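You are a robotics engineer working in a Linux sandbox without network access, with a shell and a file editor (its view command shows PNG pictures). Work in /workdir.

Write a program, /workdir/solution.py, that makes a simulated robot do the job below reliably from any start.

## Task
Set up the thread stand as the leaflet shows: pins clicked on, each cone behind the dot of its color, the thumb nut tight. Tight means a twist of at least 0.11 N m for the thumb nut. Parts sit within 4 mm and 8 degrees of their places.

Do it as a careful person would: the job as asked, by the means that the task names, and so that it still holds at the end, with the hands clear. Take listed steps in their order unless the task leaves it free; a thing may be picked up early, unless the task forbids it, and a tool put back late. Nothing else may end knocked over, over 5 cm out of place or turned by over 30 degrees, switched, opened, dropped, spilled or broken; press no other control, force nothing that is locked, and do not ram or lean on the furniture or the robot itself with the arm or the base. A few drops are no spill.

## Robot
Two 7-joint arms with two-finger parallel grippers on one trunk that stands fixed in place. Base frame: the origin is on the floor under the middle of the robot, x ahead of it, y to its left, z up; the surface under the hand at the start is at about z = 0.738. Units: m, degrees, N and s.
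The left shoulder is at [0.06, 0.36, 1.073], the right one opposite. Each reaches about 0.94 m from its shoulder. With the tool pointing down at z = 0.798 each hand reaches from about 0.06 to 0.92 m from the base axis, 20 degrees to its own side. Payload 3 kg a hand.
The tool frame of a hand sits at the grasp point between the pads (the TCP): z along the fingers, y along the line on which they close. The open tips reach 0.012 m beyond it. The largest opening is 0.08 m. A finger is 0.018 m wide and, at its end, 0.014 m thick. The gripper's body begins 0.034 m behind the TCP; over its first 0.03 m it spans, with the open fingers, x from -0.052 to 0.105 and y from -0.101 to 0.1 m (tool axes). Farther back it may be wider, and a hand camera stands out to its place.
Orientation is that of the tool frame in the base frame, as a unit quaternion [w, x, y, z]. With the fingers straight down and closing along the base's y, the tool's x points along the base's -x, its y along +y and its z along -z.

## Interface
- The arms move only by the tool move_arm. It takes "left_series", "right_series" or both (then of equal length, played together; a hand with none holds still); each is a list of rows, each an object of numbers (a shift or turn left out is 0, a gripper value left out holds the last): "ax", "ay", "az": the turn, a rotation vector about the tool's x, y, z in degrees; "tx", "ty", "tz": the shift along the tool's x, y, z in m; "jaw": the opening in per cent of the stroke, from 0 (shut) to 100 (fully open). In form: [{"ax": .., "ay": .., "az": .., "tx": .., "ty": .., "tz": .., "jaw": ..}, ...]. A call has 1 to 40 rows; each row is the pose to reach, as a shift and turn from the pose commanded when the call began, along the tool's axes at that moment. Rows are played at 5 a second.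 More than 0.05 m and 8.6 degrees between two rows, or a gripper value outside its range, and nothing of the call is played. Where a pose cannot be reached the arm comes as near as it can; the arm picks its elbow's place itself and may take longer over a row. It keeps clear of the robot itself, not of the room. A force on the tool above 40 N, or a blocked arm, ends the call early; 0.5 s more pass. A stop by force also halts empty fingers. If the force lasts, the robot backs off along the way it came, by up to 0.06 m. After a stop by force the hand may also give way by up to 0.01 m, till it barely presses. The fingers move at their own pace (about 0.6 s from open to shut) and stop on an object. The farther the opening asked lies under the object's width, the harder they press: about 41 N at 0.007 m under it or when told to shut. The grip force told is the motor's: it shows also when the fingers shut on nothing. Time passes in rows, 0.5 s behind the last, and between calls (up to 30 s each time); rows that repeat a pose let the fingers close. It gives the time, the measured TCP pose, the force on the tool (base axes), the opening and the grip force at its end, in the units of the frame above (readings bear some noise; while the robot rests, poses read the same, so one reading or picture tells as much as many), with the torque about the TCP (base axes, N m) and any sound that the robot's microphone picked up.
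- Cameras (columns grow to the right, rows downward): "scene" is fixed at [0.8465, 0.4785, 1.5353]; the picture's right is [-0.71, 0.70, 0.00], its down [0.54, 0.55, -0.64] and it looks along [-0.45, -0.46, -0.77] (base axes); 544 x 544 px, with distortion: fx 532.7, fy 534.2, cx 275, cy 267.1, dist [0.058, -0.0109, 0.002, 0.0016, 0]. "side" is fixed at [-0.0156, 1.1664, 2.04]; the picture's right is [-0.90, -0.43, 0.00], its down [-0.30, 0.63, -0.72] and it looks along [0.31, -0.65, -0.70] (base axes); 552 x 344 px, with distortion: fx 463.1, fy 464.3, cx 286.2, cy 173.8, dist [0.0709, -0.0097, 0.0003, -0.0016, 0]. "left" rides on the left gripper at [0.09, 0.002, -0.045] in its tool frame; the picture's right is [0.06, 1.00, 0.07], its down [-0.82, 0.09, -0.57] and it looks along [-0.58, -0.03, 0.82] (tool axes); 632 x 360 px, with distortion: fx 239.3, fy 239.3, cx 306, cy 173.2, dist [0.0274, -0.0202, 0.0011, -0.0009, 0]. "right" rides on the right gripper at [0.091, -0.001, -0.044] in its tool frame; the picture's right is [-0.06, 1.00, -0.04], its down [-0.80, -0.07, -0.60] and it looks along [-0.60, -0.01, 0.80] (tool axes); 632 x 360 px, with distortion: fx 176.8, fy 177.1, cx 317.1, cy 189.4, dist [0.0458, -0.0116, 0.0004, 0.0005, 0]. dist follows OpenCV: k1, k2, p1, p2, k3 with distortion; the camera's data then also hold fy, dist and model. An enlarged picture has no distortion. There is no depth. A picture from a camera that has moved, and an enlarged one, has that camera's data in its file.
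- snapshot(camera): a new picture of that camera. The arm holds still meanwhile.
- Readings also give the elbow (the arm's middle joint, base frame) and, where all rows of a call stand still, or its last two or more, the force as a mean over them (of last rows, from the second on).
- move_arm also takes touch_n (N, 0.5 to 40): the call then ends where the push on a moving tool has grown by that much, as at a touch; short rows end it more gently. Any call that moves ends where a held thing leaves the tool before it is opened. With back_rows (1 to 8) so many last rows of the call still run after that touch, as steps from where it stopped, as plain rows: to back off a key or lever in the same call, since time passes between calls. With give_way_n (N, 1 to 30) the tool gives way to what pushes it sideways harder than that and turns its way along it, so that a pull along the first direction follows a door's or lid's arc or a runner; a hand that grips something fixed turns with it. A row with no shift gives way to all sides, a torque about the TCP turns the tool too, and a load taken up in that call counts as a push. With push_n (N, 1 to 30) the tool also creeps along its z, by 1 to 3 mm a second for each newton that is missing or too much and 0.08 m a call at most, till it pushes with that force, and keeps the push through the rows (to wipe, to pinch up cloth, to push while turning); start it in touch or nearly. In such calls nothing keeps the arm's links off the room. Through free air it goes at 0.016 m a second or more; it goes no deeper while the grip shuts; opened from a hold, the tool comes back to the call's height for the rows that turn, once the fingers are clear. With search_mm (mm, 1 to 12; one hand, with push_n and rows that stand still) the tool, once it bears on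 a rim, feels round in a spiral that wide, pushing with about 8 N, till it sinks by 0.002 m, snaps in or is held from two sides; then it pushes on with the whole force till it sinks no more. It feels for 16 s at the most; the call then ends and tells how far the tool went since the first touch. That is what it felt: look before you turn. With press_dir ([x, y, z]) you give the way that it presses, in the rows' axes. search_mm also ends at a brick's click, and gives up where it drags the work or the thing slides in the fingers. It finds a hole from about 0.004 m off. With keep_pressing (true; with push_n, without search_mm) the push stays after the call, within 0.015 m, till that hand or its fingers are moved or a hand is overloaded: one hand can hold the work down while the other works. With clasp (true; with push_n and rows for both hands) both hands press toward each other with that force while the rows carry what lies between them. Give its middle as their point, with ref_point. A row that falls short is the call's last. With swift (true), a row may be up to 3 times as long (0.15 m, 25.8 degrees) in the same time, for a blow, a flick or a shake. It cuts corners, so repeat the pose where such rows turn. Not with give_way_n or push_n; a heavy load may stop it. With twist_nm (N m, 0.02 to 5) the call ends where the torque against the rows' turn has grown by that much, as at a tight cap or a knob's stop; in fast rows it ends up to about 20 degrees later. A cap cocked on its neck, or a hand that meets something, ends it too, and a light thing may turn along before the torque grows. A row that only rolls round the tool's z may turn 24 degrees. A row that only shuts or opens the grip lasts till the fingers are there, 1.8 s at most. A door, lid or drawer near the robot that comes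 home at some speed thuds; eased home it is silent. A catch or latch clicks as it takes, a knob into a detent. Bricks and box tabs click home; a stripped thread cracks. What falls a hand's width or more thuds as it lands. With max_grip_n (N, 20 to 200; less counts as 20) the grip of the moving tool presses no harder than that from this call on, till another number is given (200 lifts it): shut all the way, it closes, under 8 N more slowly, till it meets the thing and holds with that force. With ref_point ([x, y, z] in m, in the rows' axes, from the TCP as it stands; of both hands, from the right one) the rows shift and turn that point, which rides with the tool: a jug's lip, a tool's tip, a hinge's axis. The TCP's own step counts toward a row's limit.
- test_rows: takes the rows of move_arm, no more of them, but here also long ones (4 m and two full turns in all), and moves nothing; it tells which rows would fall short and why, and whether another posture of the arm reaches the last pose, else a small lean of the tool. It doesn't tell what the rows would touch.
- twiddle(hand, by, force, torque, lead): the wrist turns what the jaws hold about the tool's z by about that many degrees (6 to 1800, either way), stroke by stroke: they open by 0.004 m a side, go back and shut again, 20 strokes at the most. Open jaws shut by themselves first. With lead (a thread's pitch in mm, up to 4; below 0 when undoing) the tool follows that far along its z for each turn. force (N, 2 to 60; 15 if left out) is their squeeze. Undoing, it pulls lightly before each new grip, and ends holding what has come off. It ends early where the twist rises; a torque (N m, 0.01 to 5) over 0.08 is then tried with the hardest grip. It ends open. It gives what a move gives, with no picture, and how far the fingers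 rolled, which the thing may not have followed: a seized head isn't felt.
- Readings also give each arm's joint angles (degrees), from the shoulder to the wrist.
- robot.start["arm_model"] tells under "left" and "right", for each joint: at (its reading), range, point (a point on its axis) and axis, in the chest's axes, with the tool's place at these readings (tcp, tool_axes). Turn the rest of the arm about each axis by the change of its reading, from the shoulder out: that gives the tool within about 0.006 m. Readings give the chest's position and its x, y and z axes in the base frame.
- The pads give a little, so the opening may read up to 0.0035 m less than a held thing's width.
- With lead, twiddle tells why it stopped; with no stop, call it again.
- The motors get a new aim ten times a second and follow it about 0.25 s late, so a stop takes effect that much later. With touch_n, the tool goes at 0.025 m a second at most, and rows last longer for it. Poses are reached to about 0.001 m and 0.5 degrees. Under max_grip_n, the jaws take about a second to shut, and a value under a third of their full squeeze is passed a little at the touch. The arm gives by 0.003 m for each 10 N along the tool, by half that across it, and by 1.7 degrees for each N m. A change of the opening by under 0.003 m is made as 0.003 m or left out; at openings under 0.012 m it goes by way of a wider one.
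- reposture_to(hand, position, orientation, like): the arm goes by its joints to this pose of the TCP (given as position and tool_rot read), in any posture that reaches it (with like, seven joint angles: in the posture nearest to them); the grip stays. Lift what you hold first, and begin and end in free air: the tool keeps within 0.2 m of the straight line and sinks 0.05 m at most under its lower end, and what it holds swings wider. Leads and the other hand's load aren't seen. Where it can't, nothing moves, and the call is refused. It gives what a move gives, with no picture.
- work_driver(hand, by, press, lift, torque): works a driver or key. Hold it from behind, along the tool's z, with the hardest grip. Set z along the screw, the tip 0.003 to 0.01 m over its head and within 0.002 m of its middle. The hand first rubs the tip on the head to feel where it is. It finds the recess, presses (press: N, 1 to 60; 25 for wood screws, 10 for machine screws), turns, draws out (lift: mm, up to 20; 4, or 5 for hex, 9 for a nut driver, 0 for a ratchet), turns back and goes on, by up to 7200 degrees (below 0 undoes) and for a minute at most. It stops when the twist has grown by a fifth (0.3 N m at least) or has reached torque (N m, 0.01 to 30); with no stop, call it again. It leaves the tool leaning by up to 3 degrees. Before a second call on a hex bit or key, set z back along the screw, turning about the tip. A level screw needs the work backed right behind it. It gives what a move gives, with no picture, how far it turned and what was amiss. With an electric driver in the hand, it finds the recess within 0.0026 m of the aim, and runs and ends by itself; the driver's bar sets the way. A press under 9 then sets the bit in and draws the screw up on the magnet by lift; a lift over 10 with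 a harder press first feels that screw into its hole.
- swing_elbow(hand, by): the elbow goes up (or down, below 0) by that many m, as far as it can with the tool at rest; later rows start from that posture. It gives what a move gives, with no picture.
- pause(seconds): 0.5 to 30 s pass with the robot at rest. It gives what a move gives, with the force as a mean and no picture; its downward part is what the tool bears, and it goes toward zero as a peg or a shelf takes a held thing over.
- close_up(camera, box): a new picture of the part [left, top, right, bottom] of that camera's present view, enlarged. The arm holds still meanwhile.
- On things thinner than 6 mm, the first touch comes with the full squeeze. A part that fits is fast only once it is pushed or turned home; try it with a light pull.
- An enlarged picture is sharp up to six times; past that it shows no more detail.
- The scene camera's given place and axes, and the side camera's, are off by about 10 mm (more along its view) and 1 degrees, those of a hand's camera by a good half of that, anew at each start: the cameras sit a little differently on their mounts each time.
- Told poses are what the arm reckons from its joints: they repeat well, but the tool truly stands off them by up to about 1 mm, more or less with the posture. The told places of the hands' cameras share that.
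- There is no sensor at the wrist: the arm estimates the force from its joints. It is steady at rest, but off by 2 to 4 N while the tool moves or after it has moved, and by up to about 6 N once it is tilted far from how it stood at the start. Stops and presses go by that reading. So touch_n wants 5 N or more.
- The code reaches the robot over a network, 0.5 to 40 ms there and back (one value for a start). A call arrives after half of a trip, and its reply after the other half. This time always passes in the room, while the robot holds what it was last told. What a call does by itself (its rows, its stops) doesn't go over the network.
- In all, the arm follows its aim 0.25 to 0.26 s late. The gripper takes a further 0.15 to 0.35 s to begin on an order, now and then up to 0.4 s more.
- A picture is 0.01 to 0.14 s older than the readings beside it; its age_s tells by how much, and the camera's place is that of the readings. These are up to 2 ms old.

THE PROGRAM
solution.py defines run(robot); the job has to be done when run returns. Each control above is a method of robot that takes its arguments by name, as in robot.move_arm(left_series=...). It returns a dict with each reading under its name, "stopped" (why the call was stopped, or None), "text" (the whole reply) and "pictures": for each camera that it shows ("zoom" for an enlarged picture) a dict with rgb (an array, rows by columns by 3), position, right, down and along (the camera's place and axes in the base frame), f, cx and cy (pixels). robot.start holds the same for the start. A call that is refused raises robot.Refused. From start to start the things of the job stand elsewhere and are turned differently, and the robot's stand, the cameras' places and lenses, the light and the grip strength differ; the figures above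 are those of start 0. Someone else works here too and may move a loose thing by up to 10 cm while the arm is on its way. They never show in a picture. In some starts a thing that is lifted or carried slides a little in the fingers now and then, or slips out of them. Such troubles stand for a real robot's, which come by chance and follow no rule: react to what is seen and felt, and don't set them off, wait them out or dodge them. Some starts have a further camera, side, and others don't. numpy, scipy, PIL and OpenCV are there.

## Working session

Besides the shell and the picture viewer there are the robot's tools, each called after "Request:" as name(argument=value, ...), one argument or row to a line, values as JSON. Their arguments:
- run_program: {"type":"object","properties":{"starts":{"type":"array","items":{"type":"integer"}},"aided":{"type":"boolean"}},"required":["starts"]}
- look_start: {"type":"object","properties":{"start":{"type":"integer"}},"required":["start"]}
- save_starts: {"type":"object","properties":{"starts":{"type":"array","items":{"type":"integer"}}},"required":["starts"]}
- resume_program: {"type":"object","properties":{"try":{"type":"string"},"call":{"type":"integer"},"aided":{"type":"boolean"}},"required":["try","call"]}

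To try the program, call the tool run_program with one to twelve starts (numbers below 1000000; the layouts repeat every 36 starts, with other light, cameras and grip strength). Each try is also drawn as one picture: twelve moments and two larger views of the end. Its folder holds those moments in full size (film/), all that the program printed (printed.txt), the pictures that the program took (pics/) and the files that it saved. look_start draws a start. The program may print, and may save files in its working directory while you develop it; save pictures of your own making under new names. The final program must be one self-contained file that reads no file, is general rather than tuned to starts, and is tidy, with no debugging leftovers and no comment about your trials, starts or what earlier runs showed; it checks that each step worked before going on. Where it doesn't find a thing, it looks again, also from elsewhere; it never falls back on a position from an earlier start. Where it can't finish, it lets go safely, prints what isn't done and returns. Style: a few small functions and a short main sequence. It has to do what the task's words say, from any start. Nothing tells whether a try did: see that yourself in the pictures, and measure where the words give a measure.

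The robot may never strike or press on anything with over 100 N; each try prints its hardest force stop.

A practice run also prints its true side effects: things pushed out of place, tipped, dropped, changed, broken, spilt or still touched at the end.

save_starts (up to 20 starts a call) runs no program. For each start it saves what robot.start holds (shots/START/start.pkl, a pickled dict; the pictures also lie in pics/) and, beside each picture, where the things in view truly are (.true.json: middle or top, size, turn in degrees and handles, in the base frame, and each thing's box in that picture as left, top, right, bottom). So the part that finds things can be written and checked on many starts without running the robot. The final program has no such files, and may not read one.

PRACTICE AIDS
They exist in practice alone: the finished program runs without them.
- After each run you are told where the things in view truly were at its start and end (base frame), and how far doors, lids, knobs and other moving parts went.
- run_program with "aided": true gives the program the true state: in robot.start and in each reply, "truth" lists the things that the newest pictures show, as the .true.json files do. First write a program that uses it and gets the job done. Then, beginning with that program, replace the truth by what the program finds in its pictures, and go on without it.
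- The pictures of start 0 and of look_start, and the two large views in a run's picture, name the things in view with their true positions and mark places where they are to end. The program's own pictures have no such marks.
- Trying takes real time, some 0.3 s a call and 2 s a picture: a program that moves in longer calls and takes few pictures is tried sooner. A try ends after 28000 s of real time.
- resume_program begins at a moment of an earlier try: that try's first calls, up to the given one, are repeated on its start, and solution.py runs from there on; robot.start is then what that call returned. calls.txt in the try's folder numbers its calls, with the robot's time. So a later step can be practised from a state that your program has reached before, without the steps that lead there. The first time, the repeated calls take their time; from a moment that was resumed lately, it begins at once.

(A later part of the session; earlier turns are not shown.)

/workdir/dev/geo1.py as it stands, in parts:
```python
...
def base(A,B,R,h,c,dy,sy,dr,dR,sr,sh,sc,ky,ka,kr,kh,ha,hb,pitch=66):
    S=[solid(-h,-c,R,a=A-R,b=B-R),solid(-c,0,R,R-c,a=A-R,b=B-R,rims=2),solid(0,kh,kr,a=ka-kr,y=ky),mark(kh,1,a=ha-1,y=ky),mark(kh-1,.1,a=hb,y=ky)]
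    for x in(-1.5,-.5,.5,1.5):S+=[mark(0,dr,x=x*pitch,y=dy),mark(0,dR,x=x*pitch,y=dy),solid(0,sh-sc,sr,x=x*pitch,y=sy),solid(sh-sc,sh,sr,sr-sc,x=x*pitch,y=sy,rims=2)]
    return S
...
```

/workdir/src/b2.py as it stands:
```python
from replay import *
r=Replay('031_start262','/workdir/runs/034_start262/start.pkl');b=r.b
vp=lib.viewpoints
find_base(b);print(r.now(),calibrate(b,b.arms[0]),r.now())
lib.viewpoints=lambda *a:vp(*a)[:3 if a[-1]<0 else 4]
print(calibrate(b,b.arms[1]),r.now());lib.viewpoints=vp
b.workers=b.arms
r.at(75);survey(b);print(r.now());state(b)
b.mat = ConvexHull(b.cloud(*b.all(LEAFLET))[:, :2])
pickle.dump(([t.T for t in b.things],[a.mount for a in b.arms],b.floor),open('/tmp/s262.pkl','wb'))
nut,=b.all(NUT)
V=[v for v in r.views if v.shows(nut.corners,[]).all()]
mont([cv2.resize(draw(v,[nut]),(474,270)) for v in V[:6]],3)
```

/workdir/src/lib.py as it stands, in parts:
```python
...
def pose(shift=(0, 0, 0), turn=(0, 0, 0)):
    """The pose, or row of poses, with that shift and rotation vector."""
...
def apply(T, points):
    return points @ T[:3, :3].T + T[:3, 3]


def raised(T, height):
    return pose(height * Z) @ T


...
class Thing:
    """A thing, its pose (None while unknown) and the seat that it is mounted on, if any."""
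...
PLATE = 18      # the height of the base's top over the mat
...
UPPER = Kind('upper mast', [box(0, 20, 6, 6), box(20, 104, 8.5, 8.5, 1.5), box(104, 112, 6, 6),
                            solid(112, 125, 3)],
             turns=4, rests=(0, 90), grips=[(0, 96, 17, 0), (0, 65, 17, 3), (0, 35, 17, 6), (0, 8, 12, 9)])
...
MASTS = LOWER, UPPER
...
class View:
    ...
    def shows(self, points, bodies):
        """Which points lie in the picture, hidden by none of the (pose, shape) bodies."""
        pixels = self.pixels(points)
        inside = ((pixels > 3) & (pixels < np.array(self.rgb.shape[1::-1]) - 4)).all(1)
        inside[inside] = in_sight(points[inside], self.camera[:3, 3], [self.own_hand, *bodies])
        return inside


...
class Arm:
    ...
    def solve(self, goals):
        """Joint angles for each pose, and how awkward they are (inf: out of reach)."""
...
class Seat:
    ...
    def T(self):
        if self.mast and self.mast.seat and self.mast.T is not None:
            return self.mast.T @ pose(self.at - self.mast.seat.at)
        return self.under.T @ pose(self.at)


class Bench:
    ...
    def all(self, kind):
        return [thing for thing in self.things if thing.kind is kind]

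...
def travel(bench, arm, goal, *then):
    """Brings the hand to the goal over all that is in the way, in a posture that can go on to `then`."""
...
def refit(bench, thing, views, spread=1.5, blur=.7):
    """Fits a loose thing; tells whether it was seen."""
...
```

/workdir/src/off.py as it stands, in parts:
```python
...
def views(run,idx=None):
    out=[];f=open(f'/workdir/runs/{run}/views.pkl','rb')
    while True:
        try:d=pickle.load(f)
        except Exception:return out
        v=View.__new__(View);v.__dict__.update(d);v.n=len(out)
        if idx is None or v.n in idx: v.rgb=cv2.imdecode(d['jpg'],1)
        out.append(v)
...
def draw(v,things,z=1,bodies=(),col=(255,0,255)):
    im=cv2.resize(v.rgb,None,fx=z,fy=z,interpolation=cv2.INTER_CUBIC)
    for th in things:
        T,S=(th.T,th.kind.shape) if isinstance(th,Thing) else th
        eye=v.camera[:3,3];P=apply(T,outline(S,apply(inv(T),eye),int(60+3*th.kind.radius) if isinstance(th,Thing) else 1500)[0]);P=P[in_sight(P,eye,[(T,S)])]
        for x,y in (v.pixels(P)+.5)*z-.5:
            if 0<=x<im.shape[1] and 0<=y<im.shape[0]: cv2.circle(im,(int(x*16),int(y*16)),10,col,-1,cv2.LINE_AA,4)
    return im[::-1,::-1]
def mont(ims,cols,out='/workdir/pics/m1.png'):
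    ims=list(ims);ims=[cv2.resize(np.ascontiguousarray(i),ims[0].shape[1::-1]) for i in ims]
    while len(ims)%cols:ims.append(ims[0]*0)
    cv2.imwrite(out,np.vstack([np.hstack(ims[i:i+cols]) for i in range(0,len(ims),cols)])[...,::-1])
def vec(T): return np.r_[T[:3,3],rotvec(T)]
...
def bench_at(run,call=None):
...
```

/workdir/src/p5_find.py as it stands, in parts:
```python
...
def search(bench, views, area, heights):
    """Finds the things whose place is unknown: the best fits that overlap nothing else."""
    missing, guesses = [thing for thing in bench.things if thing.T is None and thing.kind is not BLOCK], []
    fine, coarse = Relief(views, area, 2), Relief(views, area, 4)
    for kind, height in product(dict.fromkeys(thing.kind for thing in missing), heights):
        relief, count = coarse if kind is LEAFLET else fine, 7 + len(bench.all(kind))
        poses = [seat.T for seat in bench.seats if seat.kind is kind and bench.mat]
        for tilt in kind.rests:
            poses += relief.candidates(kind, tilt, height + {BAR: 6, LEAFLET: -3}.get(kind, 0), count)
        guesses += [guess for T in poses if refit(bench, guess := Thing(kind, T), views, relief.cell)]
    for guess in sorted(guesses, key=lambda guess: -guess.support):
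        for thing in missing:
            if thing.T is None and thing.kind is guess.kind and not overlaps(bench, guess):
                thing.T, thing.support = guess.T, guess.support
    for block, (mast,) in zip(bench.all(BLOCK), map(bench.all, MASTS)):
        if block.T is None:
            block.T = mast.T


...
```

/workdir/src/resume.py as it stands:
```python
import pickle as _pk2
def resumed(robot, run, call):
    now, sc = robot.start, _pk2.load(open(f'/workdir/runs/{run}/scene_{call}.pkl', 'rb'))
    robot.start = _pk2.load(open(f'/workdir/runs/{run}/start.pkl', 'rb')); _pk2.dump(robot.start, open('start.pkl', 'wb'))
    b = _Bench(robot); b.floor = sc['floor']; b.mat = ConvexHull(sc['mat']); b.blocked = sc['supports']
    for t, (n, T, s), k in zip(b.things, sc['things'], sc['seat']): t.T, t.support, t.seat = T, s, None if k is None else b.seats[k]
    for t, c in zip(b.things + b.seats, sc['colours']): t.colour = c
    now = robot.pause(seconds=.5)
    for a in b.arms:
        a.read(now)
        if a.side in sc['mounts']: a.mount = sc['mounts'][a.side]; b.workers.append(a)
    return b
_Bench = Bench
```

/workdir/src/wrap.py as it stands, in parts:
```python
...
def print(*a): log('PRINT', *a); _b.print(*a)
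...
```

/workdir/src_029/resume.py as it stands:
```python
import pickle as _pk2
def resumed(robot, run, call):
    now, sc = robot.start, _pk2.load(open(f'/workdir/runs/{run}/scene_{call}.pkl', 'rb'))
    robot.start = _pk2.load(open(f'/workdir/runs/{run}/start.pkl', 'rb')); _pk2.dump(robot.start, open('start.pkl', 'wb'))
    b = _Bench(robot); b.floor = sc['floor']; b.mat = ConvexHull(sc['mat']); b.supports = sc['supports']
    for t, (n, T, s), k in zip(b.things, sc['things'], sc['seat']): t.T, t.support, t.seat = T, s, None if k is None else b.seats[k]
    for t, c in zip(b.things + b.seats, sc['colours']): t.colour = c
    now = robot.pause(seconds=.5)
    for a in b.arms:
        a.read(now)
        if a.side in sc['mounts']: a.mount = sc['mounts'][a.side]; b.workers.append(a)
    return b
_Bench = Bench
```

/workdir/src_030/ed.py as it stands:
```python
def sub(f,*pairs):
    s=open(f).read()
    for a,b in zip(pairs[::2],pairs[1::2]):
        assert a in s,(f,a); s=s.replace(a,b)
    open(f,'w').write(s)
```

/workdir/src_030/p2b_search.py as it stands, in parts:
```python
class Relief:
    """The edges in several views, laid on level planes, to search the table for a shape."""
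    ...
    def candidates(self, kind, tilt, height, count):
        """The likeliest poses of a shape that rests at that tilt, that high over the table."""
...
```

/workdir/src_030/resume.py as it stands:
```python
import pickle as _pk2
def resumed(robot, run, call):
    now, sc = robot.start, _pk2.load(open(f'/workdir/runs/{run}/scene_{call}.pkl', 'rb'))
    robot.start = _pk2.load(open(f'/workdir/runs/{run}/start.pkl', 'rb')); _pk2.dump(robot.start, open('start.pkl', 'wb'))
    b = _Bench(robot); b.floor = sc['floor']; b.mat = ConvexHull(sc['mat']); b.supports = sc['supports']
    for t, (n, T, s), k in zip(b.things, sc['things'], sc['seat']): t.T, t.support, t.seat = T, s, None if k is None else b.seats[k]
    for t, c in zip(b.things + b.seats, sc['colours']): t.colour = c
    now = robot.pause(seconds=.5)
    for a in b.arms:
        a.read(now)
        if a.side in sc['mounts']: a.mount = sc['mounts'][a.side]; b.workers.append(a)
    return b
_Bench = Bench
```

```bash
cd /workdir/src && sed -i "/log('press', force, self/d" p3_arm.py; grep -n "log('press'" p*.py | cut -c1-100; for f in $(grep -l -E '\] press 30 [-0-9.]+ 0$' ../runs/035*/log.txt); do echo $f; grep -v -E 'press [0-9]+ \[|joints' $f | grep -E -B10 -A11 '\] press 30 [-0-9.]+ 0$' | cut -c1-120; done; grep -E 'survey|PRINT|PLAN upper' ../runs/035_start274/log.txt | tail -12 | sed -E "s/\('[a-z ]+', 0\.[5-9][0-9]*\),? ?//g" | cut -c1-170
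```

```text
p7_job.py:104:            log('press', force, (arm.load.T - seat.T)[2, 3].round(1), arm.snaps)
../runs/035_start279/log.txt
[246|c167|v75] lower [0.1 0.5 0.2] [ 1.7 -0.6 -0.8]
[250|c170|v76] grip [(0.83), (0.83)] [-0.4 -0.4 0.1] [ 0.3 -0.6 0. ] 8.0
[258|c175|v78] base 0.66 [607.3 -11.7 764.1] [ -0. 0. -54.]
[258|c176|v79] grip [(0.76), (0.76)] [-0.1 0.1 -0.2] [ 0. 0.4 -0. ] 8.0
[261|c177|v79] lower [-0.5 -0.1 0.2] [-1.2 0.8 -1.2]
[263|c178|v79] move_arm STOP stopped in row 7 (right hand): the force on the tool changed by as much as was asked; the c
[263|c178|v79] lower [-0.3 0.2 6. ] [-1.9 0.6 -1.4]
[265|c179|v79] press 8 6.0 0
[266|c180|v79] press 15 6.0 0
[268|c181|v79] press 24 6.1 0
[269|c182|v79] press 30 6.1 0
[273|c186|v80] grip [(0.73), (0.73)] [ 0.6 -0.1 -0.2] [ 0.2 1.8 -0. ] 7.8
[276|c187|v80] lower [-0.4 0. 0.4] [ 0.4 0.1 -2.4]
[278|c188|v80] move_arm STOP stopped in row 9 (right hand): the force on the tool changed by as much as was asked; the c
[278|c188|v80] lower [ 0.5 -0.4 4. ] [ 0.2 0.4 -1.3]
[279|c189|v80] press 8 3.9 0
[281|c190|v80] press 15 2.5 0
[282|c191|v80] move_arm ['heard: snap']
[282|c191|v80] press 24 -1.7 1
[287|c195|v81] sits 0.82 [-0.1 0.5 -0.4] [-0. 0. 0.1]
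[287|c195|v81] PLAN pin [ 517. -104. 785.] right lean -0 grip [ 0. 0. 62.] open 19 cost 3 -> [ 33 -18 0]
[303|c201|v83] sight 0.79 [-1.2 0.6 -0.5] [ 0. -0. 0.] over floor -0.9
../runs/035_start307/log.txt
[305|c206|v80] lower [-0.2 0.2 0.7] [-0.2 -3.7 1.6]
[309|c209|v81] grip [(0.64), (0.64)] [0.3 0.4 0.1] [-0. 0.1 -0.1] 6.7
[316|c214|v83] base 0.61 [591.9 372.5 771.8] [ 0. 0. -99.2]
[316|c215|v84] grip [(0.73), (0.73)] [0.3 0.1 0.1] [-0. 0.1 0. ] 6.7
[320|c216|v84] lower [0.1 0.9 0.4] [ 1.5 -1.3 -0.5]
[322|c217|v84] move_arm STOP stopped in row 7 (left hand): the force on the tool changed by as much as was asked; the co
[322|c217|v84] lower [ 1.1 -0.5 5.7] [ 0.7 -1.2 0.1]
[323|c218|v84] press 8 5.6 0
[325|c219|v84] press 15 4.5 0
[326|c220|v84] press 24 0.6 0
[328|c221|v84] press 30 -10.6 0
[330|c223|v85] grip [(0.52), (0.29)] [-12.3 0.5 -2.2] [ 0.2 1.7 -0.5] 6.7
[332|c224|v85] lower [ 0.6 -0.5 0.3] [ -0.7 -3. -11.7]
[334|c225|v85] move_arm STOP stopped in row 8 (left hand): the force on the tool changed by as much as was asked; the co
[334|c225|v85] lower [-0.3 -0.5 3. ] [ 1.5 -1.2 -9.7]
[336|c226|v85] press 8 3.2 0
[338|c227|v85] press 15 3.1 0
[339|c228|v85] press 24 3.1 0
[341|c229|v85] move_arm ['heard: snap']
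[341|c229|v85] press 30 -0.0 1
[345|c233|v86] sits 0.79 [ 1.3 -0.5 -0.6] [-0. -0. -0.]
[345|c233|v86] PLAN pin [449. 430. 763.] left lean -60 grip [-9. 0. 61.] open 19 cost 14 -> [-33 -18 0]
[1032|c651|v236] PRINT the cone did not come up; looking again
[1112|c723|v268] survey [('base', 0.0), ('block', 0.0), ('block', 0.0), ]
[1202|c768|v282] PLAN upper mast [ 550. -199. 812.] right lean -0 grip [ 0. 0. 96.] open 28 cost 4 -> [ 0 44 92]
[1222|c780|v285] PRINT the right hand was stopped on its way, or lost its load; looking again
[1301|c850|v317] survey [('base', 0.0), ('block', 0.0), ('block', 0.0), ('upper mast', None), ]
[1398|c938|v365] survey [('base', 0.0), ('block', 0.0), ('block', 0.0), ('upper mast', None), ('guide bar', 0.49), ]
[1528|c1051|v429] survey [('base', 0.0), ('block', 0.0), ('block', 0.0), ('upper mast', None), ]
[1528|c1051|v429] PRINT the next upper mast cannot be found or reached; looking again
[1638|c1122|v461] survey [('base', 0.0), ('block', 0.0), ('block', 0.0), ('lower mast', 0.49), ('upper mast', None), ]
[1731|c1210|v509] survey [('base', 0.0), ('block', 0.0), ('block', 0.0), ('upper mast', None), ]
[1856|c1322|v573] survey [('base', 0.0), ('block', 0.0), ('block', 0.0), ]
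[1856|c1322|v573] PLAN upper mast [634. -68. 812.] right lean -0 grip [ 0. 0. 96.] open 28 cost 3 -> [ 0 44 92]
```

```bash
cd /workdir/src && cat > b5.py <<'E'
from off import *
run='035_start274'
b=bench_at(run,1322);m,=b.all(UPPER);T=m.T;print(vec(T),apply(inv(b.base.T),m.middle),m.support)
V=views(run,range(285,429))
area = raised(b.base.T, -PLATE) @ pose(turn=Z * 180 * (b.base.T[0, 1] < 0))
for a,z in ((285,317),(317,365),(365,429)):
    W=V[a:z];r=Relief(W,area,2)
    for masts in (MASTS,()):
        lib.MASTS=masts
        C=r.candidates(UPPER,0,0,60);d=[norm((c-T)[:2,3]) for c in C];print(a,'block' if masts else 'bare','rank',np.argmin(d),round(min(d)),end='; ')
    lib.MASTS=MASTS
    g=Thing(UPPER,T);m.T=None;refit(b,g,W,2);print(g.support)
m.T=T
mont([cv2.resize(draw(v,[m]),(474,270)) for v in V[285:317] if v.shows(m.corners,[]).all()][:3],3)
E
python b5.py; grep -n "def candidates" -A6 p2b_search.py
```

```text
[633.83 -67.68 749.44   0.     0.   -91.12] [150.79  74.25  44.8 ] 0.5236636436664206
285 block rank 34 1; 285 bare rank 4 1; 0.5333922975055407
317 block rank 40 1; 317 bare rank 4 1; 0.48381486852213995
365 block rank 10 1; 365 bare rank 4 1; 0.5212312728303902
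41:    def candidates(self, kind, tilt, height, count):
42-        """The likeliest poses of a shape that rests at that tilt, that high over the table."""
43-        rest = raised(resting(kind, tilt), height)
44-        shape = np.r_[kind.shape, BLOCK.shape] if kind in MASTS and not tilt else kind.shape
45-        eye = apply(inv(rest), 600 * Z)
46-        points, tangents = outline(shape, eye, 130)
47-        tangents = tangents @ rest[:3, :3].T
```

View /workdir/pics/m1.png

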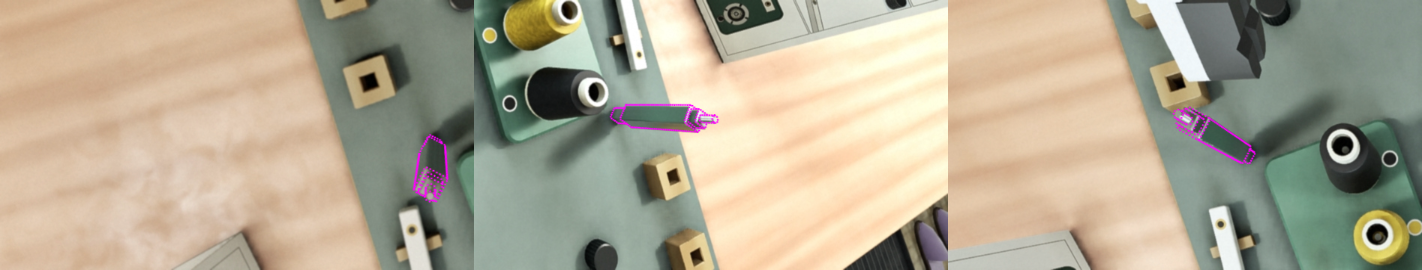

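```bash
cd /workdir/src && python - <<'E'
from ed import sub
sub('p2b_search.py','''    def candidates(self, kind, tilt, height, count):
        """The likeliest poses of a shape that rests at that tilt, that high over the table."""
''','''    def candidates(self, kind, tilt, height, count, in_block=False):
        """The likeliest poses of a shape that rests at that tilt, that high over the table."""
''',"if kind in MASTS and not tilt else kind.shape","if in_block else kind.shape")
sub('p5_find.py',"""fine, 7 + len(bench.all(kind))
""","""fine, 16 if bench.mat else 7 + len(bench.all(kind))
""","""        guesses += [guess""","""        if kind in MASTS:
            poses += relief.candidates(kind, 0, height, count, in_block=True)
        guesses += [guess""")
E
../build.sh wrap.py && awk 'length>120 && !/log\(/{print FILENAME": "FNR": "length}' p[0-9]*.py
cat > b5.py <<'E'
from off import *
run='035_start274'
b=bench_at(run,1322);m,=b.all(UPPER);m.T=None
V=views(run,range(285,317))[285:317]
area = raised(b.base.T, -PLATE) @ pose(turn=Z * 180 * (b.base.T[0, 1] < 0))
t=time.time();search(b,V,area,[0]);print(m.middle,m.support,time.time()-t)
E
python b5.py; python b2.py | tail -1 | cut -c330-
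```

```text
[633.31 -67.81 812.2 ] 0.5394885204157986 20.91128396987915
.60 [603  7 812]; guide 0.66 [646 327 761]; thumb 0.73 [529 37 757]
```

```bash
cd /workdir/src && ls ../runs/034_start271/scene_* | sed 's/.*scene_//;s/.pkl//' | sort -n | head -3 > /tmp/sc; S=$(sed -n 2p /tmp/sc); cat > x1.py <<E

def _run(robot):
    b = resumed(robot, '034_start271', $S); arm = b.arms[0]; goal = arm.T
    print(arm.joints)
    travel(b, arm, goal, raised(goal, -60))
    print(arm.joints, arm.solve([goal])[0], norm(arm.T - goal), arm.opening)
E
../build.sh wrap.py resume.py x1.py && echo built
```

```text
built
```

Request:
resume_program(
  try="031_start271",
  call=200,
)

```text
start 271: the program ran to its end; ended at 301 s after 15 calls; force stops 0; side effects: thread pin0 is still touched; picture: runs/036_start271/film.png
truly, at the start (base frame, m): thread stand base middle [0.591, 0.372, 0.777], turned -99.0 degrees; cone holder middle [0.669, 0.229, 0.776], turned 83.0 degrees; red thread cone middle [0.699, 0.584, 0.795], turned 90.0 degrees; cone holder middle [0.399, 0.136, 0.776], turned -160.0 degrees; blue thread cone middle [0.531, 0.72, 0.795], turned -41.0 degrees; cone holder middle [0.508, 0.16, 0.776], turned -139.0 degrees; yellow thread cone middle [0.62, 0.665, 0.795], turned 96.0 degrees; cone holder middle [0.499, 0.092, 0.776], turned -6.0 degrees; black thread cone middle [0.572, 0.586, 0.795], turned 136.0 degrees; lower mast middle [0.657, 0.077, 0.813], turned 162.0 degrees; upper mast middle [0.669, 0.156, 0.82], turned -108.0 degrees; thread guide bar middle [0.706, 0.373, 0.77], turned -99.0 degrees; spool pin middle [0.477, 0.564, 0.766], turned -107.0 degrees; spool pin middle [0.453, 0.476, 0.766], turned -100.0 degrees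; spool pin middle [0.447, 0.43, 0.766], turned 25.0 degrees; spool pin middle [0.418, 0.297, 0.765], turned 144.0 degrees
truly, at the end (base frame, m): thread stand base middle [0.591, 0.372, 0.777], turned -99.0 degrees; cone holder middle [0.669, 0.229, 0.776], turned 83.0 degrees; red thread cone middle [0.699, 0.584, 0.795], turned 90.0 degrees; cone holder middle [0.399, 0.136, 0.776], turned -160.0 degrees; blue thread cone middle [0.531, 0.72, 0.795], turned -41.0 degrees; cone holder middle [0.508, 0.16, 0.776], turned -139.0 degrees; yellow thread cone middle [0.62, 0.665, 0.795], turned 96.0 degrees; cone holder middle [0.499, 0.092, 0.776], turned -6.0 degrees; black thread cone middle [0.572, 0.586, 0.795], turned 136.0 degrees; lower mast middle [0.657, 0.077, 0.813], turned 162.0 degrees; upper mast middle [0.669, 0.156, 0.82], turned -108.0 degrees; thread guide bar middle [0.706, 0.373, 0.77], turned -99.0 degrees; spool pin middle [0.559, 0.277, 0.917], turned 123.0 degrees; spool pin middle [0.453, 0.476, 0.766], turned -100.0 degrees; spool pin middle [0.447, 0.43, 0.766], turned 25.0 degrees; spool pin middle [0.589, 0.473, 0.815], turned 67.0 degrees
[-66.   38.8  48.1 137.  -95.9 -31.8  18.1]
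[  10.5    1.   -12.6  146.7  101.6   47.8 -143.3] [[  11.1    0.9  -13.2  146.6  101.2   47.5 -142.6]] 0.6000549825191743 6.7
```

```bash
cd /workdir/src && ../build.sh wrap.py && rm -rf ../src_037 && mkdir ../src_037 && cp *.py ../src_037/ && python -c "
import random
random.seed(5);print([36*random.randrange(30,27000)+k for k in (29,30,32,33,34,35,0,1,2,3,4,5)])"
```

```text
[735905, 302430, 876128, 424041, 939130, 815579, 873864, 770221, 626330, 35283, 550336, 916421]
```

```bash
cd /workdir; ls; cat final.sh build.sh; wc -l src/p[0-9]*.py solution.py; diff -rq src src_037 | head
```

```text
__pycache__
build.sh
dev
final.sh
final_026.py
final_029.py
final_030.py
mont.py
pics
runs
shots
solution.py
src
src_014
src_021
src_023
src_024
src_026
src_029
src_030
src_037
start0
tru.py
#!/bin/bash
export LC_ALL=C; cd /workdir/src; cat p[0-9]*.py > lib.py
grep -v -E '^\s*log\(|# log$' lib.py > ../solution.py; python -m py_compile ../solution.py
#!/bin/bash
# usage: build.sh [extra files…]  → solution.py ; lib.py holds the parts alone
export LC_ALL=C; cd /workdir/src; cat p[0-9]*.py > lib.py; cat lib.py "$@" > ../solution.py; python -m py_compile ../solution.py
   217 src/p1_shapes.py
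   100 src/p2_vision.py
    62 src/p2b_search.py
   158 src/p3_arm.py
   157 src/p4_bench.py
   176 src/p5_find.py
   129 src/p6_plan.py
   366 src/p7_job.py
  1406 solution.py
  2771 total
Only in src: cal.pkl
Only in src: cal2.pkl
Only in src: drops.sh
Only in src: lg.sh
Only in src: simall.sh
Only in src: sq.sh
```

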